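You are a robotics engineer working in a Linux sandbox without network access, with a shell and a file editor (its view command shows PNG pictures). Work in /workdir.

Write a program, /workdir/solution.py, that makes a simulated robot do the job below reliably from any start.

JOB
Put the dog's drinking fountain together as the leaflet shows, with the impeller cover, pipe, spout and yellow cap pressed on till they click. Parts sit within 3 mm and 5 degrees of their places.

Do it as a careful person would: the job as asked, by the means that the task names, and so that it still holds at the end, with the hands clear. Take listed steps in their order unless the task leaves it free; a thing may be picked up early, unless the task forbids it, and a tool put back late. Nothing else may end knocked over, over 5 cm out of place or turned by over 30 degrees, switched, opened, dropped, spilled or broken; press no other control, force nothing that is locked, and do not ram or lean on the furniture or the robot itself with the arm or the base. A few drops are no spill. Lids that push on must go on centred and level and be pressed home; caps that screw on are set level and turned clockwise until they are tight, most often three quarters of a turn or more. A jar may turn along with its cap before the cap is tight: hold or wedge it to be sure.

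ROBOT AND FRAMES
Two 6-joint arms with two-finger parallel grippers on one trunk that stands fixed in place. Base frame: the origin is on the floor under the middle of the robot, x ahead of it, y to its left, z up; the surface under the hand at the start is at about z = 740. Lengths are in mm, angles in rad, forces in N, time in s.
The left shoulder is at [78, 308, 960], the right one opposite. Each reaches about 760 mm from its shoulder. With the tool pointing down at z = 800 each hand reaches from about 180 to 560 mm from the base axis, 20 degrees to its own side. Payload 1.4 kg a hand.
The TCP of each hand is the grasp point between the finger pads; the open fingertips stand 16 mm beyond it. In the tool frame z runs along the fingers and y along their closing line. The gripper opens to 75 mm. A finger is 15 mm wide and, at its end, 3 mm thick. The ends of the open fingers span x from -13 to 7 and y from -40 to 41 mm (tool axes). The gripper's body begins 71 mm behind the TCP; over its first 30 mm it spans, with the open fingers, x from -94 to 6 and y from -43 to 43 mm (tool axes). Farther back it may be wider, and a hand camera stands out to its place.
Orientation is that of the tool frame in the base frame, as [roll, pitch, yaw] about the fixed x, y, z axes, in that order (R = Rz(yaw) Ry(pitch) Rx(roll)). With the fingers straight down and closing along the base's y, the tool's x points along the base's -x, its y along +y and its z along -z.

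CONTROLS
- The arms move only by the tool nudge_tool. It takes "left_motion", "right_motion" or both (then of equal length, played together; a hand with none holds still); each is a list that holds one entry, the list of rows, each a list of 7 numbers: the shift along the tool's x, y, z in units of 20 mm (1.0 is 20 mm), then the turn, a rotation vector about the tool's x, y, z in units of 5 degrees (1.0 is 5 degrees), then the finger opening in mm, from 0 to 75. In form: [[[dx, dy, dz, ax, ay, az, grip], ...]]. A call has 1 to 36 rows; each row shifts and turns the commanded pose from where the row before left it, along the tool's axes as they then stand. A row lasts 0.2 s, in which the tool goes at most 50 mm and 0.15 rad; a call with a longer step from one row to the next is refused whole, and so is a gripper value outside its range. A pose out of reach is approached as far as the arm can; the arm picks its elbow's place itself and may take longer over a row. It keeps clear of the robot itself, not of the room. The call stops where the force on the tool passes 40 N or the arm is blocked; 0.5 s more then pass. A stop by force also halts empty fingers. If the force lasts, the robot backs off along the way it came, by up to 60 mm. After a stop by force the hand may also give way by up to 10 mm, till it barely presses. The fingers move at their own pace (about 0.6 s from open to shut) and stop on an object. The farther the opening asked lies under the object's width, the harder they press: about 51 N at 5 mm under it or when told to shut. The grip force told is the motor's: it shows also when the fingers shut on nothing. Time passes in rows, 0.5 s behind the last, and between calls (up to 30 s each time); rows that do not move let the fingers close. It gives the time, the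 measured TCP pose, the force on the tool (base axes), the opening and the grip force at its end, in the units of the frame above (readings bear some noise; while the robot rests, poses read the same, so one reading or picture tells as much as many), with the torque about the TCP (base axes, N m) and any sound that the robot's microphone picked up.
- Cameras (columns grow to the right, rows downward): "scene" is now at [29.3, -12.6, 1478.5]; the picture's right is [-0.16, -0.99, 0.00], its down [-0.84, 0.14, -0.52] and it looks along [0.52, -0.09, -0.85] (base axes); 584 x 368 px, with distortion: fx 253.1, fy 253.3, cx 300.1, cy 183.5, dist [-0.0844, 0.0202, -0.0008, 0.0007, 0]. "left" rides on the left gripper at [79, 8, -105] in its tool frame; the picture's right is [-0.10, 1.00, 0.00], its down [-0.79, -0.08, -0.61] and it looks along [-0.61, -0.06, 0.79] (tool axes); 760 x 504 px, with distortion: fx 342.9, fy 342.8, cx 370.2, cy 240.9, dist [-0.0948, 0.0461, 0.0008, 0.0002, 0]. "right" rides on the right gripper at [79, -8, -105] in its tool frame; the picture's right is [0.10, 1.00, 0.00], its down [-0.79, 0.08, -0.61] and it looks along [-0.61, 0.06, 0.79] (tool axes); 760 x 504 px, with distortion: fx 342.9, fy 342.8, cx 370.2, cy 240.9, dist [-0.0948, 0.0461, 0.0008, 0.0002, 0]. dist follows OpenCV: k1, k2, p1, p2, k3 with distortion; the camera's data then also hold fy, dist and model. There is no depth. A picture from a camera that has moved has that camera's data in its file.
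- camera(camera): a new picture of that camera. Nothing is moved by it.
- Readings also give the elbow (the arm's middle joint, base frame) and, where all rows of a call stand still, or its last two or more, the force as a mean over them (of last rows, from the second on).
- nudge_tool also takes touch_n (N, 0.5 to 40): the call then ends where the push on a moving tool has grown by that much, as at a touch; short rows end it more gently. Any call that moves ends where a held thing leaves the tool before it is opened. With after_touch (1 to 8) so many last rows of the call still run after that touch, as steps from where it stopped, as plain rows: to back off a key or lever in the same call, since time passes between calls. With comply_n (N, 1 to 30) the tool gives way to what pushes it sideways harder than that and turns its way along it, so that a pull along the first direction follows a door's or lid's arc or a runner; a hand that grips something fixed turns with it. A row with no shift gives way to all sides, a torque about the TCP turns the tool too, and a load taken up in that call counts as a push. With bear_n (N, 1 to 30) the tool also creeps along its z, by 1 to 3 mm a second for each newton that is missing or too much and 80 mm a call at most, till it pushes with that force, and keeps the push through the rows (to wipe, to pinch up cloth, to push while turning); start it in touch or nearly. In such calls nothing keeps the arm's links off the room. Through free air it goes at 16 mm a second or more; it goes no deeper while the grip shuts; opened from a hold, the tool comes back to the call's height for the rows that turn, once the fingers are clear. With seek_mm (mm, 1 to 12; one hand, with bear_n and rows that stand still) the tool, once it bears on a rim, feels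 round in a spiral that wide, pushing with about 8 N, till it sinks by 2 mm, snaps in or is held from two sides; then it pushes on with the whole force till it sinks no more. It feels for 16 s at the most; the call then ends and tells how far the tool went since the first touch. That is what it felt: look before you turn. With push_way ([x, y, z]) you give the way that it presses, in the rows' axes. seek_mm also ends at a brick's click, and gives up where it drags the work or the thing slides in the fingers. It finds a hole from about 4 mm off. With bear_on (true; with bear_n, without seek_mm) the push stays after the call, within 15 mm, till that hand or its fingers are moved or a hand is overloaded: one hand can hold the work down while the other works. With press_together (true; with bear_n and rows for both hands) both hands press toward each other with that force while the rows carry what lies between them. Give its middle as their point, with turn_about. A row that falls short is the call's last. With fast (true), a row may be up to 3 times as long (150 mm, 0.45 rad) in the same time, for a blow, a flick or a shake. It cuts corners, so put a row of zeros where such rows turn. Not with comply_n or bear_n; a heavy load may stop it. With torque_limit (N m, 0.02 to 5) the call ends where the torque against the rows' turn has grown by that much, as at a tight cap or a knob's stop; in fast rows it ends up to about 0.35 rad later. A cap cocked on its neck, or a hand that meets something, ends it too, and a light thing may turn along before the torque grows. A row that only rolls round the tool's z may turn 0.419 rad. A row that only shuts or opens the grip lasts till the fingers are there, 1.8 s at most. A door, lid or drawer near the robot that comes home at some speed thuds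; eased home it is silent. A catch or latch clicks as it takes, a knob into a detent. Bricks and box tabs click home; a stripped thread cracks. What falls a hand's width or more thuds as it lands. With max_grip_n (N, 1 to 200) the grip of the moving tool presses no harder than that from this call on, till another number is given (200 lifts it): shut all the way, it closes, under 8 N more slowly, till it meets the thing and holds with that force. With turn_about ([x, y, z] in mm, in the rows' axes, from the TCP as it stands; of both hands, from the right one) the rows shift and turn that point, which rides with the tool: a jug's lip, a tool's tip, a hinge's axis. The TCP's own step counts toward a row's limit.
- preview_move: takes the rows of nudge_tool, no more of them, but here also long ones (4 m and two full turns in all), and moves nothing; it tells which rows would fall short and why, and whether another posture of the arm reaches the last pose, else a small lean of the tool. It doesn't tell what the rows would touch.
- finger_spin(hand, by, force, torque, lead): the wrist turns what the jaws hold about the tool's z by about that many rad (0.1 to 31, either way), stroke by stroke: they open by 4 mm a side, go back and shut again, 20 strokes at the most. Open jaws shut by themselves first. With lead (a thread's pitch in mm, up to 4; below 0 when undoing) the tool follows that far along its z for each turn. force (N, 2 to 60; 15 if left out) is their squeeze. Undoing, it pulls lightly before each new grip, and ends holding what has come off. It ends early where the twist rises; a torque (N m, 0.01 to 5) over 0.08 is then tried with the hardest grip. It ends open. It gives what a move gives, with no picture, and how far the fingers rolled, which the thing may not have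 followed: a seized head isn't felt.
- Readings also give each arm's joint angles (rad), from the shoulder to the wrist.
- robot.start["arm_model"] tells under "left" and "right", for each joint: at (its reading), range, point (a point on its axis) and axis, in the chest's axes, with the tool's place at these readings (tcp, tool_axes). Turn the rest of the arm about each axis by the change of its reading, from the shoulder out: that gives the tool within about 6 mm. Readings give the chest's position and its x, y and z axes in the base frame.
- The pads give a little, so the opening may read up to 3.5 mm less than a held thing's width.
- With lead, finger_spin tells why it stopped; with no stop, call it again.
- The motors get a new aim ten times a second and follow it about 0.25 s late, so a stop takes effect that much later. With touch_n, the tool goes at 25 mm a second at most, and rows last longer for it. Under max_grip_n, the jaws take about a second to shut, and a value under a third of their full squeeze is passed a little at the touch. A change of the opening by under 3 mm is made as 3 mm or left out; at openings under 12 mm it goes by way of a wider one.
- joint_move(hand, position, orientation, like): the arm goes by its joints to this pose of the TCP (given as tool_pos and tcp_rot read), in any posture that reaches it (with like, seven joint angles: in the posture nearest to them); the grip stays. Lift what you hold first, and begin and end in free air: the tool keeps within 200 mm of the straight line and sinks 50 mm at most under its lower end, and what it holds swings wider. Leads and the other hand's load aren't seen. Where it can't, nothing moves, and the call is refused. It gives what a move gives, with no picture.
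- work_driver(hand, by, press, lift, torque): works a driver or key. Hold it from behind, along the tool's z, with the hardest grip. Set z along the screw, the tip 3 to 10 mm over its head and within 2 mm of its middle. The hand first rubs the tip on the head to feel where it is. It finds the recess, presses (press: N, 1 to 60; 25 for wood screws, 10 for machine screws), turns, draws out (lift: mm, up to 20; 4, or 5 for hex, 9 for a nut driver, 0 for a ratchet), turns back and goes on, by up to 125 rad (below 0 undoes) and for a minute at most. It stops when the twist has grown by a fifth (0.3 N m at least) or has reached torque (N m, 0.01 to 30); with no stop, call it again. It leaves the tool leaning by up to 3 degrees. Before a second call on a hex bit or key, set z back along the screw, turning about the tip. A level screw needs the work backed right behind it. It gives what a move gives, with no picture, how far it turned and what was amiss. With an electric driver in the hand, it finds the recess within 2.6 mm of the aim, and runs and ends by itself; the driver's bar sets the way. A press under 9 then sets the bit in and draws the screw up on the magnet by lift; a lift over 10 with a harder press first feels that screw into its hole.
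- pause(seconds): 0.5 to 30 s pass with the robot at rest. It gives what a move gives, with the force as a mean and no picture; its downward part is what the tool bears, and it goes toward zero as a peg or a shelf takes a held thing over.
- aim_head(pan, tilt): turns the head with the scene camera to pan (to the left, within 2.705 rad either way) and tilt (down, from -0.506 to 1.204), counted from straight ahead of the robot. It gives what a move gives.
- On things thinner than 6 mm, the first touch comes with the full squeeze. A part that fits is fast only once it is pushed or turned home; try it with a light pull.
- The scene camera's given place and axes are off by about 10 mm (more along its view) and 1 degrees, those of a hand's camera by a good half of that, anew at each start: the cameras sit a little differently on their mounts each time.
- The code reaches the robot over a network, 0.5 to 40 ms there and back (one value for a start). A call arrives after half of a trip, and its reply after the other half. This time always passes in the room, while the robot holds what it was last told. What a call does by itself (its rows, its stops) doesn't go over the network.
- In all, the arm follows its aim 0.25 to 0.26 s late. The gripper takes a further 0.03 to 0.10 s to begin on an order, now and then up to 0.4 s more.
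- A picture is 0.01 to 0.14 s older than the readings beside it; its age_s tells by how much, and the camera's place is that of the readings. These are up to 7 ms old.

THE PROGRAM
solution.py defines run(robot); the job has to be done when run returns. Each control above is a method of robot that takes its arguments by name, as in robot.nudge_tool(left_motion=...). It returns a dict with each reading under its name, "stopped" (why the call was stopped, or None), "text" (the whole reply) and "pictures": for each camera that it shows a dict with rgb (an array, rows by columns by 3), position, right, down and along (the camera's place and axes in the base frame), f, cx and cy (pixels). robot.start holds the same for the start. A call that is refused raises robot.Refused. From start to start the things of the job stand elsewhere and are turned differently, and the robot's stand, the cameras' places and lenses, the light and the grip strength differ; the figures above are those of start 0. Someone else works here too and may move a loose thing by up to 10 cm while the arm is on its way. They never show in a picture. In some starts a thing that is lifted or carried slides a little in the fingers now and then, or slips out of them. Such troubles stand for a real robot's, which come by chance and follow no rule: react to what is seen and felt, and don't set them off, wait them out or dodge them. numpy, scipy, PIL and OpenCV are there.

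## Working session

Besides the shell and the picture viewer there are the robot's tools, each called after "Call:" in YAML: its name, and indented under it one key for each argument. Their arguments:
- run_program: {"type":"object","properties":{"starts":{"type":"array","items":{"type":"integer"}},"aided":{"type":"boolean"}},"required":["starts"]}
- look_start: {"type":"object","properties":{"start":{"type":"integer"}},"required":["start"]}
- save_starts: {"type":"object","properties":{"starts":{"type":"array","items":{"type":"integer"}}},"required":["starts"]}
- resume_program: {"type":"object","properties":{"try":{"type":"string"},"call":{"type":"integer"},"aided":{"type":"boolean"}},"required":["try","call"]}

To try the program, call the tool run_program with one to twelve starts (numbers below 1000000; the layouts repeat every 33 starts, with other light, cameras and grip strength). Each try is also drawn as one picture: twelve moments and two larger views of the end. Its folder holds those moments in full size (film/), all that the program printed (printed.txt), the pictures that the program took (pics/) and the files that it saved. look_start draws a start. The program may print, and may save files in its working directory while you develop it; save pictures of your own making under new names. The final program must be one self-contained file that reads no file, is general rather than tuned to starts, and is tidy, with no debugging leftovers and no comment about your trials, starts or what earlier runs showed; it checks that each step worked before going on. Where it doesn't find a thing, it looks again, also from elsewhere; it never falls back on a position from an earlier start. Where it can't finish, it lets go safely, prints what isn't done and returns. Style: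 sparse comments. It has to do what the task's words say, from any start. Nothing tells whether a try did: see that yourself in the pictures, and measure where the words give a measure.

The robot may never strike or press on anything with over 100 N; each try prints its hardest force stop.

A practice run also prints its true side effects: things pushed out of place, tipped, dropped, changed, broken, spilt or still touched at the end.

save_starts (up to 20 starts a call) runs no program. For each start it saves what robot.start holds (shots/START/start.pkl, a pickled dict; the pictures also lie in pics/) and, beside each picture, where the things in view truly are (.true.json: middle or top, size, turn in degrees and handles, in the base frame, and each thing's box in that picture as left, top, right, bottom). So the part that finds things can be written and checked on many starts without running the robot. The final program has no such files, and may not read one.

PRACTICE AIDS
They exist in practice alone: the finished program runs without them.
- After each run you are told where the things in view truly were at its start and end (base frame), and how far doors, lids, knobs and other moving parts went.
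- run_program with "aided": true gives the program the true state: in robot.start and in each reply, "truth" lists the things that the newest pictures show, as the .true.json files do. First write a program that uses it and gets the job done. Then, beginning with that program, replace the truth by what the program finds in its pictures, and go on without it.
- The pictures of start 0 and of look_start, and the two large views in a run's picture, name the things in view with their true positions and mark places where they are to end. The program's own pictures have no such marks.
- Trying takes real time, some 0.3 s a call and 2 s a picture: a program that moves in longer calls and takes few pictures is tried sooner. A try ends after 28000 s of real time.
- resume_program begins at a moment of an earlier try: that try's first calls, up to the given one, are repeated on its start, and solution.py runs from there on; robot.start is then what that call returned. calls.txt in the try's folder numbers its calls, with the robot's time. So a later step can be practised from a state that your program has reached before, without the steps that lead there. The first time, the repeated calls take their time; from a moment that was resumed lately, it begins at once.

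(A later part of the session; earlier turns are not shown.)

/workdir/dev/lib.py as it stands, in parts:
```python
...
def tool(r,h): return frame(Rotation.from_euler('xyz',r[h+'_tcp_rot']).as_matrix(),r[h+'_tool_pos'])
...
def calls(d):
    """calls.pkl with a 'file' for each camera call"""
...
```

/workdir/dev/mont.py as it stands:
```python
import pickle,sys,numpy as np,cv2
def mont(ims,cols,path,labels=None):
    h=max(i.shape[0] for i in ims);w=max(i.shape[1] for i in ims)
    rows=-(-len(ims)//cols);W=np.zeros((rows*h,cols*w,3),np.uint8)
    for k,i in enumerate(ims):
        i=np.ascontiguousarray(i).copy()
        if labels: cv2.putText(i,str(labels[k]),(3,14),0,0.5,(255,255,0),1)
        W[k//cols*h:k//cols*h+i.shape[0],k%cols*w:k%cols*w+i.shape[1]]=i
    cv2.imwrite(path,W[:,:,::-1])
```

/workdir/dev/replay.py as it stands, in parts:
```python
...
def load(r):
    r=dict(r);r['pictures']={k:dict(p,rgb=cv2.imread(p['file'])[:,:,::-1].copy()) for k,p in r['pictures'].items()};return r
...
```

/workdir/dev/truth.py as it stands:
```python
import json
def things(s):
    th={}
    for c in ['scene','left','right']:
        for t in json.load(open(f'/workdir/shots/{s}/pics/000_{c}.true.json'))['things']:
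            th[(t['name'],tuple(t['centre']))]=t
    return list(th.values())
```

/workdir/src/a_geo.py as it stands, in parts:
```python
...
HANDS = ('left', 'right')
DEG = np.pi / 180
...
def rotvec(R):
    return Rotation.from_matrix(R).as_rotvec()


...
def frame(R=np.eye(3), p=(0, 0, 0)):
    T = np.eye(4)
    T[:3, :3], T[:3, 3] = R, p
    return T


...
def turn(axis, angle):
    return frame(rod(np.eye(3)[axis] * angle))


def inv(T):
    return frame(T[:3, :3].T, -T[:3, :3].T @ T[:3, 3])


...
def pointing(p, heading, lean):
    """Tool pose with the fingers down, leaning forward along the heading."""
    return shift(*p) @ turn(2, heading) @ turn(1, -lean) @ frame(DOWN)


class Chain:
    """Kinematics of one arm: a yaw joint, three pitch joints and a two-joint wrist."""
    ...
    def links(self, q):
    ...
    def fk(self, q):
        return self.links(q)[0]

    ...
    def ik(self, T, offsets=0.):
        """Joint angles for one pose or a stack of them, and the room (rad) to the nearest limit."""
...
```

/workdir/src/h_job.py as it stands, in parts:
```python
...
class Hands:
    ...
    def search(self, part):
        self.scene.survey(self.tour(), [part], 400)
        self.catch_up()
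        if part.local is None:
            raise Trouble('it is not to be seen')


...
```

```bash
cd /workdir && ls runs | tail -20; ls dev; cat dev/lib.py; cat dev/lg.sh; cat dev/sm.py; cat dev/pics.py; python3 dev/sm.py 016
```

```text
011_start41
011_start42
011_start44
011_start47
011_start48
011_start49
011_start52
011_start54
011_start65
012_start17
012_start22
013_start17
013_start22
014_start22
015_start17
015_start22
016_start16
016_start17
016_start19
016_start22
__pycache__
ba.py
ba2.py
base.py
build.sh
e1.py
e2.py
e3.py
e4.py
e5.py
e6.py
head.py
kin.py
layouts.py
layouts2.py
lg.sh
lib.py
mk.sh
mock.py
mont.py
pics.py
replay.py
shapes0.py
shapes1.py
sm.py
sub.py
t1.py
t10.py
t11.py
t12.py
t13.py
t14.py
t2.py
t20.py
t21.py
t22.py
t23.py
t24.py
t25.py
t26.py
t27.py
t3.py
t30.py
t31.py
t32.py
t33.py
t34.py
t35.py
t36.py
t37.py
t38.py
t39.py
t4.py
t5.py
t6.py
t7.py
t8.py
t9.py
truth.py
vis.py
z_debug.py
import sys,pickle,json,glob,time,os
sys.path.insert(0,'/workdir/dev')
import numpy as np,cv2
np.set_printoptions(suppress=True,precision=2,linewidth=200)
for f in sorted(glob.glob('/workdir/src/[a-z]_*.py')): exec(compile(open(f).read(),f,'exec'))
from mont import mont
from truth import things
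NAMES={'fountain basin':BASIN,'pump motor':MOTOR,'pump impeller':IMPELLER,'impeller cover':COVER,'foam ring':RING,'riser pipe':PIPE,'filter plate':PLATE,'carbon filter':FILTER,'drinking dish':DISH,'dome spout':SPOUT,'spout cap':CAP}
def tool(r,h): return frame(Rotation.from_euler('xyz',r[h+'_tcp_rot']).as_matrix(),r[h+'_tool_pos'])
def loadpic(path):
    j=json.load(open(path+'.json'));j['rgb']=cv2.imread(path+'.png')[:,:,::-1].copy();return j
class B0:
    def __init__(s,shape,T,tilt=0):s.shape=shape;s.T=T;s.tilt=tilt
def truebodies(s):
    return [B0(NAMES[t['name']],frame(rod([0,0,t['yaw']*DEG]),np.array(t['centre'])-NAMES[t['name']].middle),t['tilt']) for t in things(s%33) if t['name'] in NAMES]
def draw(v,items,f=1,box=None,mask=False):
    im=v.rgb.copy()
    if mask: im[v.open==0]=im[v.open==0]//2+np.array([60,0,60],np.uint8)
    x0,y0,x1,y1=box or(0,0,im.shape[1],im.shape[0])
    M=np.array([[f,0,(0.5-x0)*f-0.5],[0,f,(0.5-y0)*f-0.5]])
    im=cv2.warpAffine(im,M,(int((x1-x0)*f),int((y1-y0)*f)),flags=cv2.INTER_CUBIC)
    for o in items:
        for p,e in zip(o.u@M[:,:2].T+M[:,2],o.edge):
            if e:cv2.circle(im,(int(p[0]*16),int(p[1]*16)),12,(255,0,0),-1,cv2.LINE_AA,4)
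    return np.ascontiguousarray(im[::-1,::-1])
def calib(pic,T,w):
    v=View(pic);M0=inv(T)@v.T;v.T=M0;L=lever(-M0[:3,3]);f=Fit(v,Fingers(w),np.eye(4),L@np.diag([5.]*3+[.01]*3)**2@L.T);return M0,inv(f.T)@M0
def surveyset(d):
    """list of (hand, picture, tool pose, width, mount) from a run's pics folder"""
    out=[];s=int(d.split('start')[-1]);st=pickle.load(open(f'/workdir/shots/{s%33}/start.pkl','rb'));M={}
    for h in HANDS:
        M0=inv(tool(st,h))@View(st['pictures'][h]).T;p=loadpic(f'{d}/pics/000_{h}');T=View(p).T@inv(M0);M[h]=M0,calib(p,T,75)[1]
    for f in sorted(glob.glob(d+'/pics/*.png')):
        h=f[:-4].split('_')[-1]
        if h in HANDS:
            p=loadpic(f[:-4]);out.append((h,p,frame(Rotation.from_matrix(np.c_[p['right'],p['down'],p['along']]).as_matrix(),p['position'])@inv(M[h][0]),75 if '/000_' in f else 0,M[h][1]))
    return s,st,out
class FakeArm:
    def __init__(s,st,h,T):s.chain=Chain(st,h);s.pose=T;s.q=s.chain.ik(T)[0];s.width=75.
def scene_of(d):
    s,st,out=surveyset(d);arms={h:FakeArm(st,h,[o for o in out if o[0]==h][0][2]) for h in HANDS}
    sc=Scene(arms,{h:[o for o in out if o[0]==h][0][1] for h in HANDS})
    return s,sc,[Shot(h,p,arms[h].chain.ik(T)[0],w) for h,p,T,w,M in out]
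def calls(d):
    """calls.pkl with a 'file' for each camera call"""
    d=d if d.startswith('/') or d.startswith('runs') else 'runs/'+d
    L=pickle.load(open(d+'/calls.pkl','rb'));fs=sorted((f for f in glob.glob(d+'/pics/*.png') if '/000_' not in f),key=lambda f:int(os.path.basename(f).split('_')[0]));k=0
    for h,p in L[0][2]['pictures'].items():p['file']=f'{d}/pics/000_{h}.png'
    for name,kw,r in L[1:]:
        if name=='camera':
            r['pictures'][kw['camera']]['file']=fs[k];k+=1
    return L
def rgb_of(L,n):
    return cv2.imread(list(L[n][2]['pictures'].values())[0]['file'])[:,:,::-1].copy()
SH={s.name:s for s in list(NAMES.values())+[BOARD]}
def looked(L,n):
    """view, bodies and in_front at a logged look"""
    r=L[n][2];st=r['_state'];p=dict(r['pictures'][st['hand']],rgb=rgb_of(L,n));v=View(p,st['white']);v.T=st['cam'];v.cover(app(st['tool'],hand_blocks(st['width'])[:-2]),3)
    bs=[]
    for name,T,size,how,missed in st['bodies']:
        b=B0(SH[name],T);b.how=how;b.missed=missed;b.size=size;b.A=shift(*size*(app(T,b.shape.middle)-v.T[:3,3]))@T;bs.append(b)
    back=inv(st['tool'])
    def front(X):
        X=app(back,X);return (X[:,0]>7)|(abs(X[:,1])<st['width']/2-1.5)
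    return v,bs,front
def refit(v,bs,front,b,sd=1):
    return Fit(v,b.shape,b.A,doubt(b.T,sd,sd,.015),[o for o in bs if o is not b and o.shape is not BOARD],front if b.how=='held' else None)
#!/bin/bash
# lg.sh run [from-pattern] [n lines]
grep -v '^  File\|^    ' /workdir/runs/$1/log.txt | awk -v p="${2:-survey}" 'f||$0~p{f=1;print}' | head -${3:-60} | sed 's/  */ /g;s/\[ /[/g;s/ \]/]/g' | cut -c1-${4:-150}
# sm.py 016 : one summary per start
import sys,glob,re
for pre in sys.argv[1:]:
  for d in sorted(glob.glob(f'/workdir/runs/{pre}*')):
    o=[];f=0;lean=''
    for l in open(d+'/log.txt'):
        w=l.split()
        if not w:continue
        if l.startswith('=='):o.append('| '+w[-3][-4:]);f=0;lean=''
        elif w[0]=='plan' and w[1]!='None':lean=w[1][0]+w[5]
        elif w[0]=='took':o.append(lean)
        elif w[0]=='push':f=int(re.search(r'-(\d+)\.\]',l).group(1))
        elif w[0]=='OK':
            t=l.split('TRUE')[1].split();bad=len(t)==3 and(int(t[0][1:])>2 or abs(int(t[1][1:]))>1 or int(t[2][1:])>2)
            o.append('%dN s%s'%(f,re.search(r' s0\.(\d\d)',l).group(1))+(' BAD '+' '.join(t)+' '+w[1] if bad else ''))
        elif w[0]=='TROUBLE':o.append('!'+' '.join(w[1:-1])[-34:])
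        elif w[0] in('TAMP','park','BASIN'):o.append(w[0]+w[1]*(w[0]!='BASIN'))
        elif w[0]=='tour':o.append('tour')
        elif w[0]=='REFUSED' or 'Error' in l:o.append(l.strip()[:90])
        elif w[0]=='end':o.append('END cpu'+w[2]+w[3])
    s=' '.join(o);print(d.split('/')[-1],s if len(s)<800 else s[:650]+' ... '+s[-100:])
# pics.py run:n,n,n run:n ... [-f full]
from lib import *
ims=[];lab=[];full='-f' in sys.argv;big='-z' in sys.argv
for a in sys.argv[1:]:
    if a[0]=='-':continue
    d,ns=a.split(':');L=calls(d)
    for n in map(int,ns.split(',')):
        while L[n][0]!='camera':n+=1
        im=rgb_of(L,n)[::-1,::-1];lab.append(f'{d[-3:]}:{n}')
        ims.append(im if full else cv2.resize(im[170:420,250:550],None,fx=1.6,fy=1.6,interpolation=cv2.INTER_CUBIC) if big else im[110:470,170:610])
mont(ims,2 if full else 3,'out/a.png',lab)
016_start16 tour | otor r14 12N s40 BAD r1 z2 t1 #51 | ller l7 12N s78 | over l7 TAMP#110 22N s47 | ring r7 7N s73 | pipe l0 TAMP#185 TAMP#199 TAMP#213 TAMP#227 TAMP#241 TAMP#255 TAMP#269 TAMP#283 TAMP#297 TAMP#311 TAMP#325 TAMP#339 TAMP#353 !pipe: it does not go home #367 END cpu69#368
016_start17 tour | otor r14 !d pose is now the measured one #34 l14 park#50 l14 12N s45 | ller l7 12N s79 | over l7 12N s73 | ring r7 park#176 l7 park#214 l7 ! pose is now the measured one #248 !there is no way to take it #261 !there is no way to take it #266 !there is no way to take it #271 !there is no way to take it #276 !there is no way to take it #281 !there is no way to take it #286 !there is no way to take it #291 !there is no way to take it #296 !there is no way to take it #301 !there is no way to take it #306 !there is no way to take it #311 !g: there is no way to take it #314 END cpu194#315
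016_start19 tour | otor r14 17N s38 | ller l21 7N s65 | over l21 ! pose is now the measured one #112 ! pose is now the measured one #131 park#136 REFUSED row 2 steps farther than a row can; nothing moved END cpu55#146
016_start22 tour | otor l14 12N s47 | ller l7 0N s80 | over l7 17N s64 | ring r7 park#129 l7 park#162 ! pose is now the measured one #163 !there is no way to take it #172 r28 park#204 r7 !it slipped from the fingers #227 r7 !it slipped from the fingers #242 r7 !it slipped from the fingers #257 !it is not where it was #261 tour !it is not where it was #281 tour !it is not to be seen #299 tour r7 !it slipped from the fingers #333 ! pose is now the measured one #338 REFUSED it found no way there; nothing moved REFUSED it found no way there; nothing moved ! pose is now the measured one #346 REFUSED it found no way there; nothing moved REFUSED it found no way ... oved !foam ring: it is out of reach #369 REFUSED it found no way there; nothing moved END cpu104#372
```

```bash
cd /workdir && grep -n "" runs/016_start22/log.txt | sed -n '95,200p' | cut -c1-200
```

```text
95: settle ring [236.   80.7 753. ] t0.2 s0.79 true[ 1.  -0.7 -1. ] t0
96: plan left cost 0.3 lean 7 seat
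97:  look #141 t169 w22.6 ring [235.9  80.6 753.2] t0.4 s0.86 true[ 1.1 -0.6 -1.2] t0 | boa78 boa82 cov62 rin86 pip71 pla71 dis34 cap67
98: settle ring [235.9  80.6 753.2] t0.4 s0.86 true[ 1.1 -0.6 -1.2] t0
99: plan left cost 0.4 lean 7 seat
100:  look #143 t172 w22.6 ring [235.7  80.5 753. ] t0.4 s0.80 true[ 1.3 -0.5 -1. ] t0 | boa66 boa84 rin80 pip72 cap81
101:  look #145 t173 w22.6 ring [235.8  80.5 753. ] t0.4 s0.80 true[ 1.2 -0.5 -1. ] t0 | boa56 boa77 rin80 pip72 cap74
102:  look #147 t174 w22.6 ring [235.8  80.5 752.9] t0.3 s0.80 true[ 1.2 -0.5 -0.9] t0 | boa58 boa76 rin80 pip74 cap76
103: took #148 t176 w6.2
104:  look #150 t177 w7.0 ring [236.6  80.  776.2] t2.3 s0.73 true[-0.6  0.  -0.2] t2 | boa64 boa74 rin73 pip74 cap80
105:  look #152 t180 w7.0 ring [379.7 -41.5 870.6] t0.9 s0.69 true[0.3 0.5 0.4] t0 seat[-2.9 -4.5 87. ] relerr[-0.2  0.4  0. ] | bas59 boa82 mot34 cov57 rin69 dis70 cap72
106:  look #154 t182 w7.0 ring [385.6 -37.9 820.1] t0.6 s0.65 true[-0.6  0.9  0.9] t1 seat[ 3.1 -0.9 36.5] relerr[-1.1  0.8  0.5] | bas54 boa81 cov64 rin65 dis67 cap75
107:  look #156 t183 w7.6 ring [384.3 -37.6 814.4] t2.9 s0.68 true[0.7 2.6 0.6] t2 seat[ 2.4  0.7 30.7] relerr[-0.8  0.9  0.3] | bas56!34 boa76 cov45 rin68!17 dis64 cap73
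108:  look #158 t184 w7.7 ring [380.8 -38.6 802.4] t0.6 s0.76 true[0.2 2.6 0.6] t1 seat[-0.9  0.1 18.8] relerr[-1.2  0.9  0.2] | bas56 boa75 cov39 rin76 dis49 cap71
109:  slid #159 t186 F[-1.3  0.5  1.7] w8.2 off[ 1.5  0.  13.1] tilt0.6 miss [1.1 0.3 9.6]
110:  push [-0. -0. -7.] #160 t188 F[0.3 0.3 2. ] w10.4 off[2.2 2.5 2.3] tilt0.5
111:  relax #161 t188 F[ 1.5 -0.9 -0.3] w10.3 off[3.3 2.8 3.5] tilt0.9
112:  look #162 t188 w10.3 ring [384.8 -35.6 786.2] t1.1 s0.76 MISS1 true[-0.8  2.6 10.8] t27 seat[3.4 3.1 2.6] relerr[-0.2  0.  10.4] | bas52 boa69 dis49 cap76 -rin
113: park #162 t188
114:  #163 {'stopped': 'stopped in row 3 (left hand): the held thing left the tool; the commanded pose is now the measured one', 'stopped in row 3 (left hand)': 'the held thing left the tool; the comm
115: TROUBLE stopped in row 3 (left hand): the held thing left the tool; the commanded pose is now the measured one #163 t190
116:  look #169 t196 w22.0 ring [392.7 -36.2 768.2] t13.2 s0.40 true[-8.7  6.2 24.8] t28 | bas67 boa77 cov31!16 rin40!30 dis69 cap67
117: settle ring [392.7 -36.2 768.2] t13.2 s0.40 true[-8.7  6.2 24.8] t28
118: plan None cost inf None seat
119:  look #172 t207 w22.0 ring [391.6 -27.5 769.5] t20.8 s0.34 true[-7.6 -2.5 23.5] t28 | bas48 boa54 rin34!193 pip61 pla65 fil58 spo63 -cov
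120: settle ring [391.6 -27.5 769.5] t20.8 s0.34 true[-7.6 -2.5 23.5] t28
121: plan None cost inf None seat
122: TROUBLE there is no way to take it #172 t207
123:  look #175 t211 w22.0 ring [389.2 -28.3 774.2] t24.5 s0.45 true[-5.2 -1.7 18.8] t28 | bas48 boa57 rin45!17 pip61 pla66 fil60 fil62 spo63 -cov
124: settle ring [389.2 -28.3 774.2] t24.5 s0.45 true[-5.2 -1.7 18.8] t28
125: plan None cost inf None seat
126:  look #177 t215 w22.0 ring [385.5 -30.  785.8] t27.5 s0.61 true[-1.5  0.   7.2] t28 | bas47 boa53 rin61!43 pip60 pla65 fil54 fil69 spo62 -cov
127: settle ring [385.5 -30.  785.8] t27.5 s0.61 true[-1.5  0.   7.2] t28
128: plan right cost 2.0 lean 28 seat
129:  look #179 t219 w22.0 ring [383.4 -31.3 791.4] t28.2 s0.79 true[0.6 1.3 1.6] t28 | bas50 cov43 rin79!20
130: settle ring [383.4 -31.3 791.4] t28.2 s0.79 true[0.6 1.3 1.6] t28
131: plan right cost 0.9 lean 28 seat
132:  look #181 t222 w22.0 ring [383.5 -31.8 792.9] t28.2 s0.79 true[0.5 1.8 0.1] t28 | bas46 boa43 mot33 cov47 rin79 fil35
133:  look #183 t223 w22.0 ring [383.7 -33.6 793.7] t27.4 s0.75 true[-0.7  3.6  0.3] t27 | bas45!21 cov50 rin75!18
134:  look #185 t224 w22.0 ring [383.9 -33.5 793.6] t27.7 s0.71 true[ 0.1  3.5 -0.6] t28 | bas43 cov46 rin71
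135: took #186 t226 w10.7
136:  look #188 t227 w10.0 ring [383.4 -33.6 815.8] t26.2 s0.72 true[ 0.6  1.6 -0.8] t26 seat[ 0.5 -1.5 33.2] relerr[-0.4  1.6 -1. ] | bas46!20 boa43 rin72 fil77
137:  look #190 t230 w9.4 ring [380.4 -34.1 884.1] t0.2 s0.68 true[-0.4  1.1 -0.1] t0 seat[ -0.9   3.4 100.3] relerr[-1.1  0.7 -0.3] | bas56 boa54 mot35 cov53 rin68 pla62 fil48 fil44
138:  look #192 t232 w9.4 ring [381.2 -37.6 818.7] t0.7 s0.61 true[-0.2  0.6  0.3] t1 seat[ 0.1  0.1 35. ] relerr[-0.9 -0.   0. ] | bas48 boa40 cov56 rin61 pla56 fil44 fil39
139:  look #194 t233 w9.2 ring [379.6 -39.3 808.3] t0.5 s0.67 true[0.4 1.3 0.7] t0 seat[-1.7 -1.9 24.6] relerr[-0.3  0.9  0.4] | bas47 boa45 rin67 pla54 fil41 fil37
140:  look #196 t235 w9.0 ring [382.9 -36.5 805. ] t0.1 s0.69 true[ 0.1  0.5 -0. ] t0 seat[ 1.6  1.  21.2] relerr[-0.5  0.1 -0.2] | bas47 boa45 mot32 cov55 rin69 pla52 fil42 fil36
141:  look #198 t236 w9.0 ring [380.5 -37.5 804.8] t0.5 s0.73 true[ 0.5 -0.5  0.2] t0 seat[-0.6 -1.3 21.2] relerr[-0.4  0.2 -0.2] | bas49!24 boa39 mot32 cov42 rin73 pla51 fil42 fil34
142:  look #200 t237 w8.9 ring [381.9 -35.6 807.2] t0.2 s0.71 true[ 0.1 -0.4 -0.2] t1 seat[ 0.7  1.  23.5] relerr[-0.6  0.1 -0.5] | bas46 boa45 cov61 rin71 pla53 fil42 fil38
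143:  slid #201 t239 F[-0.1 -0.1  0.4] w9.2 off[ 5.6  5.9 10.5] tilt2.0 miss [4.8 5.  6.9]
144:  push [-0. -0. -7.] #202 t240 F[0.9 1.2 2.8] w9.8 off[0.8 5.2 3.7] tilt1.2
145:  relax #203 t241 F[-1.  -2.   0.7] w9.5 off[1.  7.1 4.4] tilt1.7
146:  look #204 t241 w9.5 ring [382.9 -30.4 788.3] t1.8 s0.71 MISS1 true[-1.9 -3.6  9.7] t23 seat[1.9 6.3 4.7] relerr[-2.6 -2.9  9.3] | bas48 boa44 pla40 fil56 fil45 -rin
147: park #204 t241
148:  look #207 t246 w9.2 ring [237.4  76.8 791.9] t18.7 s0.36 true[-0.4 -2.8 -1.9] t19 | boa64 rin36 pip82 pla37
149:  slid #208 t250 F[-0.3 -0.1  0.2] miss [-3.3  0.4 35.3]
150:  relax #209 t252 F[-0.6 -1.4  0.3]
151: release #209 t252
152:  look #213 t256 w18.1 ring [231.7  82.  831.9] t37.6 s0.36 MISS1 true[ 67.3 -23.  -79.9] t180 | boa76 pip65 pla68 -rin
153: find ring [305.2  58.9 746. ] t0.7 s0.42 true[-6.2  0.1  6. ] t180
154: settle ring [302.6  58.3 748.7] t0.5 s0.65 true[-3.6  0.7  3.3] t180
155: plan right cost 0.9 lean 7 seat
156:  look #215 t259 w22.1 ring [302.   58.  749.2] t0.5 s0.67 true[-3.   1.   2.8] t180 | boa78 rin67 pip64 pla67
157: settle ring [302.   58.  749.2] t0.5 s0.67 true[-3.   1.   2.8] t180
158: plan right cost 0.9 lean 7 seat
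159:  look #217 t260 w22.1 ring [301.7  57.8 749.4] t0.6 s0.68 true[-2.7  1.2  2.6] t180 | boa78 rin68 pip64 pla68
160:  look #220 t264 w22.1 ring [301.6  58.1 749.4] t0.6 s0.64 true[-2.6  0.9  2.6] t180 | boa60 rin64 pip69 pla68
161:  look #223 t270 w22.1 ring [301.1  58.2 749.6] t0.5 s0.59 true[-2.1  0.8  2.4] t180 | bas60 boa64 rin59 pip68 pla68
162: took #226 t277 w0.0
163: TROUBLE it slipped from the fingers #227 t278
164:  look #231 t281 w22.0 ring [300.2  58.3 750.1] t0.7 s0.62 true[-1.2  0.7  1.9] t180 | bas60 boa80 rin62 pip68 pla67
165: settle ring [300.2  58.3 750.1] t0.7 s0.62 true[-1.2  0.7  1.9] t180
166: plan right cost 0.7 lean 7 seat
167:  look #233 t283 w22.0 ring [300.2  58.3 750.1] t0.7 s0.64 true[-1.2  0.7  1.9] t180 | bas61 boa82 rin64 pip68 pla67
168: settle ring [300.2  58.3 750.1] t0.7 s0.64 true[-1.2  0.7  1.9] t180
169: plan right cost 0.7 lean 7 seat
170:  look #235 t284 w22.0 ring [300.1  58.3 750.2] t0.7 s0.64 true[-1.1  0.7  1.8] t180 | bas59 boa81 rin64 pip69 pla67
171:  look #237 t285 w22.0 ring [300.1  58.2 750.2] t0.8 s0.62 true[-1.1  0.8  1.8] t180 | bas59 boa83 rin62 pip68 pla67
172:  look #239 t286 w22.0 ring [300.1  58.2 750.2] t0.8 s0.61 true[-1.1  0.8  1.8] t180 | bas59 boa82 rin61 pip68 pla67
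173: took #241 t289 w0.0
174: TROUBLE it slipped from the fingers #242 t290
175:  look #246 t294 w22.0 ring [298.7  58.3 752.3] t3.5 s0.72 true[ 0.3  0.7 -0.3] t180 | boa79 rin72 pip65 pla69
176: settle ring [298.7  58.3 752.3] t3.5 s0.72 true[ 0.3  0.7 -0.3] t180
177: plan right cost 0.6 lean 7 seat
178:  look #248 t295 w22.0 ring [298.6  58.3 752.3] t3.6 s0.72 true[ 0.4  0.7 -0.3] t180 | boa79 pip67 pla65
179: settle ring [298.6  58.3 752.3] t3.6 s0.72 true[ 0.4  0.7 -0.3] t180
180: plan right cost 0.6 lean 7 seat
181:  look #250 t298 w22.0 ring [298.6  58.3 752.3] t3.6 s0.72 true[ 0.4  0.7 -0.3] t180 | boa64 pip71!20 pla57!20 fil70!28
182:  look #252 t302 w22.0 ring [298.6  58.3 752.2] t3.6 s0.72 true[ 0.4  0.7 -0.2] t180 | boa80 pip74!17 pla58 fil57
183:  look #254 t305 w22.0 ring [298.7  58.3 752.2] t3.6 s0.72 true[ 0.3  0.7 -0.2] t180 | boa81 pip77 pla59 fil59
184: took #256 t311 w0.0
185: TROUBLE it slipped from the fingers #257 t314
186:  look #261 t318 w21.8 ring [304.2  54.  752. ] t0.0 s0.72 MISS1 true[-5.2  5.   0. ] t180 | boa83 pip76 pla62 -rin
187: find ring [304.2  54.  752. ] t0.0 s0.72 MISS1 true[-5.2  5.   0. ] t180
188: settle ring [304.2  54.  752. ] t0.0 s0.72 MISS1 true[-5.2  5.   0. ] t180
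189: TROUBLE it is not where it was #261 t318
190: tour #261 t318
191: find ring [299.1  60.3 751.1] t1.7 s0.44 true[-0.1 -1.3  0.9] t180
192: plan right cost 0.6 lean 7 seat
193:  look #281 t338 w21.8 ring [298.8  59.5 751.9] t1.3 s0.72 MISS1 true[ 0.2 -0.5  0.1] t180 | boa84 pip74 pla65 -rin
194: find ring [298.8  59.5 751.9] t1.3 s0.72 MISS1 true[ 0.2 -0.5  0.1] t180
195: settle ring [298.8  59.5 751.9] t1.3 s0.72 MISS1 true[ 0.2 -0.5  0.1] t180
196: TROUBLE it is not where it was #281 t338
197: tour #282 t339
198: find foam ring none
199: TROUBLE it is not to be seen #299 t351
200: tour #300 t363
```

```bash
cd /workdir && cat > dev/t40.py <<'E'
from lib import *
L=calls(sys.argv[1]);a,b=int(sys.argv[2]),int(sys.argv[3])
ch={h:Chain(L[0][2],h) for h in HANDS}
print(ch['left'].limits.T)
for n in range(a,b):
    name,kw,r=L[n]
    if name=='camera':continue
    h=kw.get('hand') or ('left' if 'left_motion' in kw else 'right')
    T=tool(r,h);q=ch[h].ik(T)[0]
    rows=kw.get(h+'_motion',[[]])[0]
    print(n,name[:5],h[0],len(rows),'p',T[:3,3].round(0),'q',np.array(r[h+'_joint angles'])[Chain.JOINTS],'aim-q',(r['_aim'][h]-q),'sag',r['_sag'][h]*100, [k for k in r if 'short' in k or 'reach' in k], r['text'][:0])
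E
OMP_NUM_THREADS=1 python3 dev/t40.py 016_start22 200 228
```

```text
[[-2.58 -1.54  0.03 -1.54  0.03 -2.06]
 [ 3.02  2.06  3.05  1.54  3.11  2.06]]
201 nudge r 5 p [366. -12. 822.] q [0.73 0.44 2.   0.17 1.52 0.07] aim-q [ 0.01  0.02  0.02 -0.    0.02  0.01] sag [ 1.31 -0.34  1.61 -1.89  0.84  1.26] [] 
202 nudge r 4 p [362. -12. 816.] q [0.73 0.45 2.01 0.16 1.52 0.07] aim-q [0.01 0.03 0.03 0.05 0.02 0.01] sag [ 1.31 -0.34  1.61 -1.89  0.84  1.26] [] 
203 nudge r 2 p [362. -11. 816.] q [0.74 0.45 2.01 0.15 1.52 0.08] aim-q [ 0.01 -0.    0.01 -0.01  0.01  0.01] sag [ 1.31 -0.34  1.61 -1.89  0.84  1.26] [] 
205 nudge r 8 p [207.  93. 900.] q [1.19 0.32 1.8  0.52 1.52 0.06] aim-q [ 0.01  0.    0.01 -0.01  0.01  0.01] sag [ 1.31 -0.34  1.61 -1.89  0.84  1.26] [] 
206 nudge r 6 p [209.  90. 812.] q [1.18 0.47 1.99 0.18 1.52 0.06] aim-q [ 0.02  0.05  0.02 -0.07  0.01  0.01] sag [ 1.29 -0.43  1.61 -1.76  1.03  1.09] ['right hand out of reach, approached as far as the arm can'] 
208 nudge r 19 p [209.  90. 811.] q [1.18 0.47 1.99 0.18 1.52 0.06] aim-q [-0.14  0.12  0.14 -0.34 -0.35  0.03] sag [ 1.51  1.99  1.76 -4.01  0.95  1.21] [] 
209 nudge r 6 p [199.  99. 843.] q [1.34 0.5  1.78 0.47 1.87 0.08] aim-q [-0.15 -0.01  0.23 -0.33 -0.34 -0.02] sag [ 1.51  1.99  1.76 -4.01  0.95  1.21] [] 
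210 nudge r 1 p [199.  98. 843.] q [1.35 0.5  1.78 0.47 1.88 0.09] aim-q [-0.15 -0.02  0.23 -0.33 -0.34 -0.02] sag [ 1.51  1.99  1.76 -4.01  0.95  1.21] [] 
211 nudge r 9 p [178. 120. 884.] q [1.51 0.68 1.4  0.88 2.2  0.18] aim-q [-0.15 -0.18  0.37 -0.4  -0.31 -0.09] sag [ 1.51  1.99  1.76 -4.01  0.95  1.21] [] 
212 nudge r 3 p [164. 137. 911.] q [1.57 0.86 1.02 1.23 2.32 0.28] aim-q [-0.12 -0.3   0.41 -0.36 -0.26 -0.12] sag [ -5.76  -7.25  17.88 -20.28 -13.59  -3.35] ['right hand out of reach, approached as far as the arm can'] 
214 nudge r 11 p [164. 138. 911.] q [1.57 0.85 1.02 1.22 2.32 0.28] aim-q [-0.6  -0.48  0.66 -0.42 -1.06 -1.47] sag [ -8.79 -17.55  28.35 -27.61 -19.27  -7.53] ['right hand out of reach, approached as far as the arm can'] 
216 nudge r 22 p [164. 138. 911.] q [1.57 0.85 1.02 1.22 2.32 0.28] aim-q [-0.83 -0.46  1.07 -0.87 -1.46 -2.13] sag [-31.8  -31.28  45.51 -34.19 -58.31 -70.2 ] ['right hand out of reach, approached as far as the arm can'] 
218 nudge r 36 p [164. 138. 911.] q [1.57 0.85 1.02 1.22 2.32 0.28] aim-q [-1.06 -0.5   1.37 -1.15 -1.85 -2.77] sag [ -54.87  -38.24   73.41  -57.95  -97.73 -134.52] ['right hand out of reach, approached as far as the arm can'] 
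219 nudge r 12 p [161. 137. 907.] q [1.59 0.85 1.06 1.19 2.35 0.25] aim-q [-1.08 -0.5   1.33 -1.12 -1.88 -2.75] sag [ -54.87  -38.24   73.41  -57.95  -97.73 -134.52] ['right hand out of reach, approached as far as the arm can'] 
221 nudge r 36 p [179. 151. 887.] q [1.46 0.94 0.87 1.26 2.08 0.38] aim-q [-1.18 -0.63  1.78 -1.43 -2.02 -3.51] sag [ -78.73  -43.5   100.16  -82.4  -138.54 -197.54] ['right hand out of reach, approached as far as the arm can'] 
222 nudge r 17 p [179. 151. 887.] q [1.46 0.94 0.87 1.26 2.08 0.38] aim-q [-1.18 -0.63  1.78 -1.43 -2.02 -3.51] sag [ -78.73  -43.5   100.16  -82.4  -138.54 -197.54] ['right hand out of reach, approached as far as the arm can'] 
224 nudge r 36 p [174. 150. 870.] q [1.45 0.87 1.05 1.1  2.05 0.46] aim-q [-1.35 -0.66  1.95 -1.55 -2.28 -4.28] sag [ -96.38  -52.54  135.26 -109.81 -166.79 -266.85] ['right hand out of reach, approached as far as the arm can'] 
225 nudge r 26 p [199. 150. 913.] q [1.44 1.11 0.47 1.54 2.13 0.2 ] aim-q [-1.34 -0.89  2.52 -1.97 -2.35 -4.02] sag [ -96.38  -52.54  135.26 -109.81 -166.79 -266.85] ['right hand out of reach, approached as far as the arm can'] 
226 nudge r 1 p [200. 149. 913.] q [1.44 1.11 0.47 1.54 2.13 0.19] aim-q [-1.34 -0.9   2.52 -1.98 -2.36 -4.02] sag [-113.37  -69.2   187.62 -149.06 -197.62 -327.78] [] 
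227 nudge r 26 p [196. 150. 902.] q [1.45 1.06 0.61 1.44 2.13 0.24] aim-q [-1.13 -0.82  1.98 -1.46 -1.98 -3.3 ] sag [-113.37  -69.2   187.62 -149.06 -197.62 -327.78] ['right hand out of reach, approached as far as the arm can'] 
```

```bash
cd /workdir && cat > dev/t41.py <<'E'
from lib import *
L=calls('016_start22')
for n in (206,212):
    r=L[n][2];print({k:v for k,v in r.items() if k not in('truth','text','_aim','_sag','pictures') and not k.startswith('left') and not k.startswith('ch')});print(r['text'][:400])
r=L[206][2];print(r['left_tool_pos'],r['left_elbow'],r['left_joint angles'])
print(L[0][2]['arm_model']['right'])
import collections
for d in sorted(glob.glob('runs/01[2-6]*')):
    L=calls(d)
    for n,(name,kw,r) in enumerate(L):
        ks=[k for k in r if 'reach' in k or 'short' in k]
        if ks and not(d.endswith('016_start22') and n>206):
            h='left' if 'left' in ks[0] else 'right'
            print(d,n,ks[0][:18],r[ks[0]] if len(str(r[ks[0]]))<90 else str(r[ks[0]])[:90],np.round(r[h+'_tool_pos']),np.array(r[h+'_joint angles'])[Chain.JOINTS])
E
OMP_NUM_THREADS=1 python3 dev/t41.py
```

```text
{'stopped': None, 'time_s': 245.6, 'right_tool_pos': [208.9, 90.4, 812.4], 'right_tcp_rot': [3.065, 0.499, -2.023], 'right_ft_force': [-1.1, -2.1, 0.6], 'right_wrist_torque': [0.02, 0.04, -0.02], 'right_width': 9.2, 'right_finger_force': 4.7, 'right_joint angles': [1.182, 0.468, 0.0, 1.99, 0.182, 1.525, 0.056], 'right_elbow': [112.8, -171.1, 1196.1], 'right hand out of reach, approached as far as the arm can': "row 6 (row 6: the arm would meet the robot's body; short by 16.0 mm and 0.0 rad)", "right joints allow a turn about the tool's z of": [2.094, -0.698], 'head pan, tilt': [-0.126, 1.107]}
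time_s: 245.6
left_tool_pos: [248.4, 419.5, 985.3]
left_tcp_rot: [-3.112, 0.063, -2.764]
left_ft_force: [0.7, -0.6, 0.3]
left_wrist_torque: [0.01, 0.02, 0.01]
left_width: 22.0
left_finger_force: 0.0
left_joint angles: [-0.559, -0.073, 0.0, 1.868, 1.292, 1.531, -0.182]
left_elbow: [60.0, 300.0, 1223.0]
right_tool_pos: [208.9, 90.4, 812.4]
right_tcp_rot: [3.065, 0.499, -2.023]
right_ft_force: [-1.1,
{'stopped': None, 'time_s': 256.3, 'right_tool_pos': [163.6, 137.3, 910.7], 'right_tcp_rot': [-2.419, 0.227, -1.775], 'right_ft_force': [0.6, -5.8, -0.3], 'right_wrist_torque': [0.03, 0.01, 0.02], 'right_width': 18.1, 'right_finger_force': 0.0, 'right_joint angles': [1.573, 0.857, 0.0, 1.019, 1.225, 2.321, 0.278], 'right_elbow': [60.1, -79.7, 1133.0], 'right hand out of reach, approached as far as the arm can': "row 2 (row 2: the arm would meet the robot's body; short by 7.0 mm and 0.035 rad)", "right joints allow a turn about the tool's z of": [1.745, 0.0], 'head pan, tilt': [-0.126, 1.107]}
time_s: 256.3
left_tool_pos: [248.3, 419.5, 985.3]
left_tcp_rot: [-3.112, 0.063, -2.764]
left_ft_force: [-0.1, 0.3, 0.5]
left_wrist_torque: [0.01, 0.0, 0.02]
left_width: 22.0
left_finger_force: 0.1
left_joint angles: [-0.56, -0.075, 0.0, 1.868, 1.292, 1.531, -0.182]
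left_elbow: [60.0, 300.0, 1223.0]
right_tool_pos: [163.6, 137.3, 910.7]
right_tcp_rot: [-2.419, 0.227, -1.775]
right_ft_force: [0.6, 
[248.4, 419.5, 985.3] [60.0, 300.0, 1223.0] [-0.559, -0.073, 0.0, 1.868, 1.292, 1.531, -0.182]
{'at': [0.73059, 0.21398, 0.0, 1.56469, 1.35682, 1.57394, 0.72885], 'range': [[-2.58309, 3.01942], [-1.53589, 2.05949], [0.0, 0.0], [0.03491, 3.05433], [-1.53589, 1.53589], [0.03491, 3.10669], [-2.05949, 2.05949]], 'point': [[60.0, -300.0, -40.9], [74.9, -286.6, 0.0], [74.9, -286.6, 0.0], [116.6, -249.2, 258.0], [304.4, -81.0, 266.1], [334.2, -54.3, 192.4], [305.0, -80.6, 156.8]], 'axis': [[0.0, 0.0, 1.0], [-0.6673, 0.7448, 0.0], [0.0, 0.0, 0.0], [-0.6673, 0.7448, 0.0], [-0.6673, 0.7448, 0.0], [-0.7448, -0.6673, -0.0061], [0.0067, 0.0018, -1.0]], 'slides': [False, False, False, False, False, False, False], 'tcp': [261.9, -80.5, 25.5], 'tool_axes': [[-1.0, -0.0017, -0.0067], [-0.0018, 1.0, 0.0017], [0.0067, 0.0018, -1.0]]}Traceback (most recent call last):
  File "/workdir/dev/t41.py", line 9, in <module>
    L=calls(d)
  File "/workdir/dev/lib.py", line 47, in calls
    L=pickle.load(open(d+'/calls.pkl','rb'));fs=sorted((f for f in glob.glob(d+'/pics/*.png') if '/000_' not in f),key=lambda f:int(os.path.basename(f).split('_')[0]));k=0
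                  ~~~~^^^^^^^^^^^^^^^^^^^^^
FileNotFoundError: [Errno 2] No such file or directory: 'runs/012_start17/calls.pkl'
```

```bash
cd /workdir && cat > dev/t41.py <<'E'
from lib import *
for d in sorted(glob.glob('runs/01[2-6]*')):
    if not os.path.exists(d+'/calls.pkl'):continue
    L=pickle.load(open(d+'/calls.pkl','rb'))
    for n,(name,kw,r) in enumerate(L):
        ks=[k for k in r if 'reach' in k or 'short' in k]
        if ks and not(d.endswith('016_start22') and n>206):
            h='left' if 'left' in ks[0] else 'right'
            print(d[5:],n,h,str(r[ks[0]])[:100],np.round(r[h+'_tool_pos']),np.array(r[h+'_joint angles'])[Chain.JOINTS])
E
OMP_NUM_THREADS=1 python3 dev/t41.py | head -30; grep -h "out of reach" runs/0{0,1}*/printed.txt 2>/dev/null | cut -c1-200 | head; ls dev/e*.py; cat dev/mk.sh; cat dev/mock.py | head -60
```

```text
015_start22 262 left row 2 (row 2: the arm would meet the robot's body; short by 4.0 mm and 0.0 rad) [265. 375. 775.] [-0.37  0.16  2.58  0.2   1.54  0.  ]
016_start17 54 left row 2 (row 2: the arm would meet the robot's body; short by 6.0 mm and 0.0 rad) [235.  78. 777.] [0.86 0.32 2.34 0.26 1.58 0.33]
016_start22 206 right row 6 (row 6: the arm would meet the robot's body; short by 16.0 mm and 0.0 rad) [209.  90. 812.] [1.18 0.47 1.99 0.18 1.52 0.06]
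Stopped (foam ring: it is out of reach). Not put on: foam ring, pipe, filter plate, carbon filter, carbon filter, dish, spout, yellow cap
dev/e1.py
dev/e2.py
dev/e3.py
dev/e4.py
dev/e5.py
dev/e6.py
#!/bin/bash
cd /workdir; cat dev/head.py dev/kin.py dev/base.py dev/$1.py > solution.py
# crude offline smoke test: perfect arms, survey pictures replayed from a run
import sys;sys.path.insert(0,'/workdir/dev')
import lib,pickle,numpy as np
from lib import *
ns={};exec(compile(open('/workdir/solution.py').read(),'solution.py','exec'),ns)
L=pickle.load(open('/workdir/runs/010_start33/log.pkl','rb'))
os.environ['DEVLOG']='/workdir/out/mock.txt'
class R:
    class Refused(Exception):pass
    logname='/workdir/out/mock.txt'
    def __init__(s):s.start=L['start'];s.r={k:v for k,v in s.start.items() if k!='pictures'};s.k=0
    def nudge_tool(s,**kw):
        for h in HANDS:
            if h+'_motion' in kw:
                T=tool(s.r,h)
                for row in kw[h+'_motion'][0]:
                    assert norm(np.array(row[:3]))*20<=50 and norm(np.array(row[3:6]))*5*DEG<=.15
                    T=T@frame(rod(np.array(row[3:6])*5*DEG),np.array(row[:3])*20)
                s.r=dict(s.r);s.r[h+'_tool_pos']=T[:3,3];s.r[h+'_tcp_rot']=Rotation.from_matrix(T[:3,:3]).as_euler('xyz');s.r[h+'_width']=row[6]
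                if s.k<8:s.r.update(L['log'][s.k]['r'])
        s.r['stopped']=None;s.r['text']='';return s.r
    def joint_move(s,**kw):
        s.r=dict(s.r,stopped=None);return s.r
    def pause(s,**kw):
        return s.r
    def camera(s,camera):
        s.k+=1;return {'pictures':{camera:L['log'][min(s.k-1,7)]['pic']}}
ns['run'](R());print(open('/workdir/out/mock.txt').read())
```

```bash
cd /workdir && cp solution.py out/solution_016.py && cat > dev/x1.py <<'E'

import pickle
def run(robot):
    rng = np.random.default_rng(1); out = []
    for hand in HANDS:
        ch = Chain(robot.start, hand)
        T0 = frame(Rotation.from_euler('xyz', robot.start[hand + '_tcp_rot']).as_matrix(), robot.start[hand + '_tool_pos'])
        q0 = ch.ik(T0)[0]; side = np.sign(ch.base[1]); n = 0
        while n < 130:
            yaw = -side * rng.uniform(-.6, 1.35); z = rng.choice([rng.uniform(755, 800), rng.uniform(755, 1000)])
            lean = rng.uniform(-25, 60) * DEG; head = rng.normal() * .5; roll = rng.normal() * .15
            Ts = np.array([pointing([*(ch.base + r * np.array([np.cos(yaw), np.sin(yaw)])), z], yaw + head, lean) @ turn(0, roll) for r in np.arange(470, 130, -12.)])
            q, room = ch.ik(Ts); ok = room > .03
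            if ok.sum() < 10: continue
            q = q[ok]; n += 1
            qs = np.vstack([np.linspace(q0, q[0], 7)[1:-1], q])[:36]
            P = [T0] + [ch.fk(a) for a in qs]
            rows = [[*map(float, s[:3, 3] / 20), *map(float, rotvec(s[:3, :3]) / (5 * DEG)), 40.] for s in (inv(a) @ b for a, b in zip(P, P[1:]))]
            try:
                r = robot.preview_move(**{hand + '_motion': [rows]})
                out.append((hand, qs, r['text']))
            except robot.Refused as e:
                out.append((hand, qs, 'REFUSED ' + str(e)))
    pickle.dump((out, {k: v for k, v in robot.start.items() if k != 'pictures'}), open('prev.pkl', 'wb'))
E
cat src/a_geo.py dev/x1.py > solution.py
```

```text
(no output)
```

Call:
run_program:
  starts: [0]

```text
start 0: the program ran to its end; ended at 5 s after 260 calls; force stops 0; side effects: none; picture: runs/017_start0/film.png
truly, at the start (base frame, mm): fountain basin middle [507.0, -131.0, 786.0], turned 164.0 degrees; pump motor middle [378.0, 74.0, 763.0], turned 5.0 degrees; pump impeller middle [376.0, 177.0, 763.0], turned 167.0 degrees; foam ring middle [434.0, -373.0, 761.0], turned -26.0 degrees; filter plate middle [579.0, 255.0, 761.0], turned -89.0 degrees; carbon filter middle [365.0, 269.0, 755.0], turned -129.0 degrees; carbon filter middle [440.0, 157.0, 758.0], turned -91.0 degrees; drinking dish middle [525.0, -552.0, 762.0], turned -17.0 degrees; impeller cover middle [530.0, 45.0, 764.0], turned -91.0 degrees; riser pipe middle [595.0, 45.0, 788.0], turned -91.0 degrees; dome spout middle [587.0, -329.0, 763.0], turned -91.0 degrees; drying board middle [491.0, -433.0, 744.0], turned -91.0 degrees; drying board middle [497.0, 156.0, 744.0], turned -91.0 degrees
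truly, at the end (base frame, mm): fountain basin middle [507.0, -131.0, 786.0], turned 164.0 degrees; pump motor middle [378.0, 74.0, 763.0], turned 5.0 degrees; pump impeller middle [376.0, 177.0, 763.0], turned 167.0 degrees; foam ring middle [434.0, -373.0, 761.0], turned -26.0 degrees; filter plate middle [579.0, 255.0, 761.0], turned -89.0 degrees; carbon filter middle [365.0, 269.0, 755.0], turned -129.0 degrees; carbon filter middle [440.0, 157.0, 758.0], turned -91.0 degrees; drinking dish middle [525.0, -552.0, 762.0], turned -17.0 degrees; impeller cover middle [530.0, 45.0, 764.0], turned -91.0 degrees; riser pipe middle [595.0, 45.0, 788.0], turned -91.0 degrees; dome spout middle [587.0, -329.0, 763.0], turned -91.0 degrees; drying board middle [491.0, -433.0, 744.0], turned -91.0 degrees; drying board middle [497.0, 156.0, 744.0], turned -91.0 degrees
```

```bash
cd /workdir && cp out/solution_016.py solution.py && cat > dev/t42.py <<'E'
from lib import *
import re,collections
out,st=pickle.load(open('runs/017_start0/prev.pkl','rb'))
for o in out[:3]:print(len(o[1]),o[2][:500],'\n')
print(collections.Counter(w for o in out for w in set(re.findall(r'rows? [\d\-, to]+: ([^;)]*)',o[2]))))
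E
OMP_NUM_THREADS=1 python3 dev/t42.py
```

```text
34 left hand would fall short: row 34 (row 34: the arm would meet the robot's body; short by 11.0 mm and 0.0 rad; no clear posture reaches the last pose from here; it does with the tool turned by [0.052, 0.262, 0.017] rad about the base axes) 

27 left hand would fall short: row 24, 25, 26, 27 (row 24: the arm would meet the robot's body; short by 12.0 mm and 0.0 rad; no clear posture reaches the last pose from here; it does with the tool turned by [-0.07, 0.524, 0.052] rad about the base axes) 

34 left hand would fall short: row 6, 7, 26, 27, 28, 29, 30, 31, 32, 33, 34 (row 6: the arm would meet the other arm; short by 13.0 mm and 0.017 rad; no clear posture reaches the last pose from here; it does with the tool turned by [-0.122, 0.506, -0.087] rad about the base axes) 

Counter({"the arm would meet the robot's body": 183, 'the arm would meet the other arm': 7})
```

```bash
cd /workdir && cat > dev/t42.py <<'E'
from lib import *
import re,collections
out,st=pickle.load(open('runs/017_start0/prev.pkl','rb'))
ch={h:Chain(st,h) for h in HANDS}
D=[]
for h,qs,t in out:
    if 'other arm' in t:continue
    m=re.search(r'short: row ([\d, ]+) \(row (\d+).*?short by ([\d.]+) mm',t)
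    first=int(m.group(2))-1 if m else len(qs)
    if first<=5:continue
    for i in range(5,min(first,len(qs))):D.append((h,qs[i],0))
    if m:
        f=1-float(m.group(3))/12
        if f>=-.01:D.append((h,qs[first-1]+(qs[first]-qs[first-1])*max(f,0),1))
pickle.dump((D,st),open('out/self.pkl','wb'))
B=[d for d in D if d[2]];print(len(D),len(B))
print(ch['left'].points,ch['left'].home)
rows=[]
for h,q,_ in B:
    T,ax,pts=ch[h].links(q);s=np.sign(ch[h].base[1])
    r=lambda p:np.hypot(*(p[:2]-ch[h].base))
    rows.append([q[0]*(-s),r(T[:3,3]),T[2,3],r(pts[5]),pts[5,2],r(pts[3]),pts[3,2],q[1],q[2],q[3],q[4],q[5],pts[5,0],pts[5,1]*s])
rows=np.array(rows);rows=rows[np.argsort(rows[:,0])]
print('yaw rTCP z rW zW r3 z3 q1 q2 q3 q4 q5 xW yW')
for r in rows[::4]:print('%5.2f %4.0f %4.0f | %4.0f %4.0f %4.0f %4.0f | %5.2f %5.2f %5.2f %5.2f %5.2f | %4.0f %4.0f'%tuple(r))
E
OMP_NUM_THREADS=1 python3 dev/t42.py
```

```text
5181 141
[[  60.1   300.    919.  ]
 [  80.1   300.    959.9 ]
 [  80.11  300.   1223.94]
 [  20.21  300.   1468.88]
 [  20.21  300.   1542.87]
 [  20.21  300.   1542.87]] [[   1.      0.     -0.     64.2 ]
 [  -0.     -0.     -1.    133.69]
 [  -0.      1.     -0.   1542.82]
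 [   0.      0.      0.      1.  ]]
yaw rTCP z rW zW r3 z3 q1 q2 q3 q4 q5 xW yW
-1.35  180  960 |   98 1086   58 1149 | -0.93  2.62  0.89  2.45  0.88 |   81  204
-1.11  408  764 |  328  917  279  972 |  0.52  2.33 -0.44  1.47 -0.31 |  205    6
-0.90  200  818 |  266  953  285 1025 |  0.35  2.27  0.78  1.23  0.36 |  225  509
-0.78  215  804 |  256  969  255 1043 |  0.21  2.37  0.56  1.50  0.26 |  242  121
-0.72  250  759 |  250  907  253  981 |  0.42  2.44  0.31  2.35  1.32 |  248  134
-0.67  242  757 |  242  926  225  998 |  0.28  2.55  0.07  1.45  0.30 |  250  450
-0.63  265  782 |  211  946  171 1008 |  0.08  2.76 -0.27  1.47 -0.17 |  231  175
-0.62  265  796 |  215  960  176 1023 |  0.01  2.72 -0.14  1.58  0.29 |  235  424
-0.57  284  782 |  201  932  150  986 |  0.15  2.86 -0.63  1.61  0.15 |  229  409
-0.52  242  766 |  171  906  127  965 |  0.27  2.97 -0.73  0.92 -0.54 |  208  385
-0.48  260  756 |  186  909  138  966 |  0.28  2.92 -0.75  1.32 -0.20 |  225  214
-0.44  143  782 |  181  950  182 1024 |  0.03  2.70  0.43  1.44 -0.65 |  224  376
-0.42  145  790 |  187  957  186 1031 |  0.01  2.67  0.46  1.66  0.25 |  230  224
-0.36  224  947 |  146 1099   97 1155 | -0.72  2.55  0.59  1.68 -0.07 |  197  351
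-0.27  194  772 |  159  895  165  969 |  0.30  2.81  0.10  0.54 -1.63 |  214  342
-0.23  145  761 |  170  929  163 1003 |  0.08  2.80  0.18  1.64 -0.29 |  226  262
-0.14  140  799 |  189  964  191 1038 |  0.00  2.64  0.54  1.45 -0.23 |  247  274
-0.04  149  851 |  118 1018   90 1087 | -0.70  2.81  0.64  1.89  0.59 |  178  295
 0.00  143  798 |  208  956  218 1029 |  0.13  2.54  0.60  1.53  0.17 |  268  301
 0.03  245  760 |  216  928  186  996 |  0.19  2.71 -0.17  1.52  0.34 |  276  307
 0.06  229  777 |  209  944  184 1013 |  0.09  2.70  0.00  1.23 -0.38 |  268  288
 0.10  175  781 |  175  953  156 1024 | -0.07  2.79  0.17  1.56  0.20 |  234  282
 0.19  186  756 |  189  928  180 1002 |  0.14  2.73  0.16  1.42 -1.05 |  245  335
 0.24  143  790 |  180  956  181 1030 | -0.00  2.69  0.47  1.58  0.59 |  235  256
 0.27  161  799 |  203  935  221 1006 |  0.23  2.56  0.59  1.89 -0.82 |  255  245
 0.31  146  760 |  205  914  217  987 |  0.31  2.59  0.40  1.70 -0.44 |  256  238
 0.33  230  783 |  212  949  195 1021 |  0.09  2.65  0.17  2.04  0.97 |  261  231
 0.43  263  763 |  221  930  185  995 |  0.19  2.72 -0.27  1.50 -0.04 |  260  207
 0.45  145  813 |  222  951  243 1022 |  0.24  2.45  0.75  1.84 -0.24 |  259  203
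 0.50  258  799 |  232  966  204 1034 |  0.06  2.60  0.09  1.87  0.35 |  264  189
 0.55  162  862 |  265 1000  292 1068 |  0.26  2.18  1.09  1.54 -0.01 |  285  161
 0.74  299  778 |  234  937  189  996 |  0.20  2.70 -0.40  1.69  0.06 |  233  142
 0.76  204  869 |  146 1031  105 1092 | -0.62  2.77  0.41  1.65  0.34 |  165  199
 0.88  250  799 |  255  970  239 1042 |  0.15  2.44  0.32  1.64 -0.20 |  222  103
 1.05  390  791 |  339  955  305 1021 |  0.42  2.18  0.06  1.30 -0.80 |  230    6
 1.26  217  901 |  178 1066  143 1132 | -0.47  2.54  0.60  1.81  0.20 |  114  131
```

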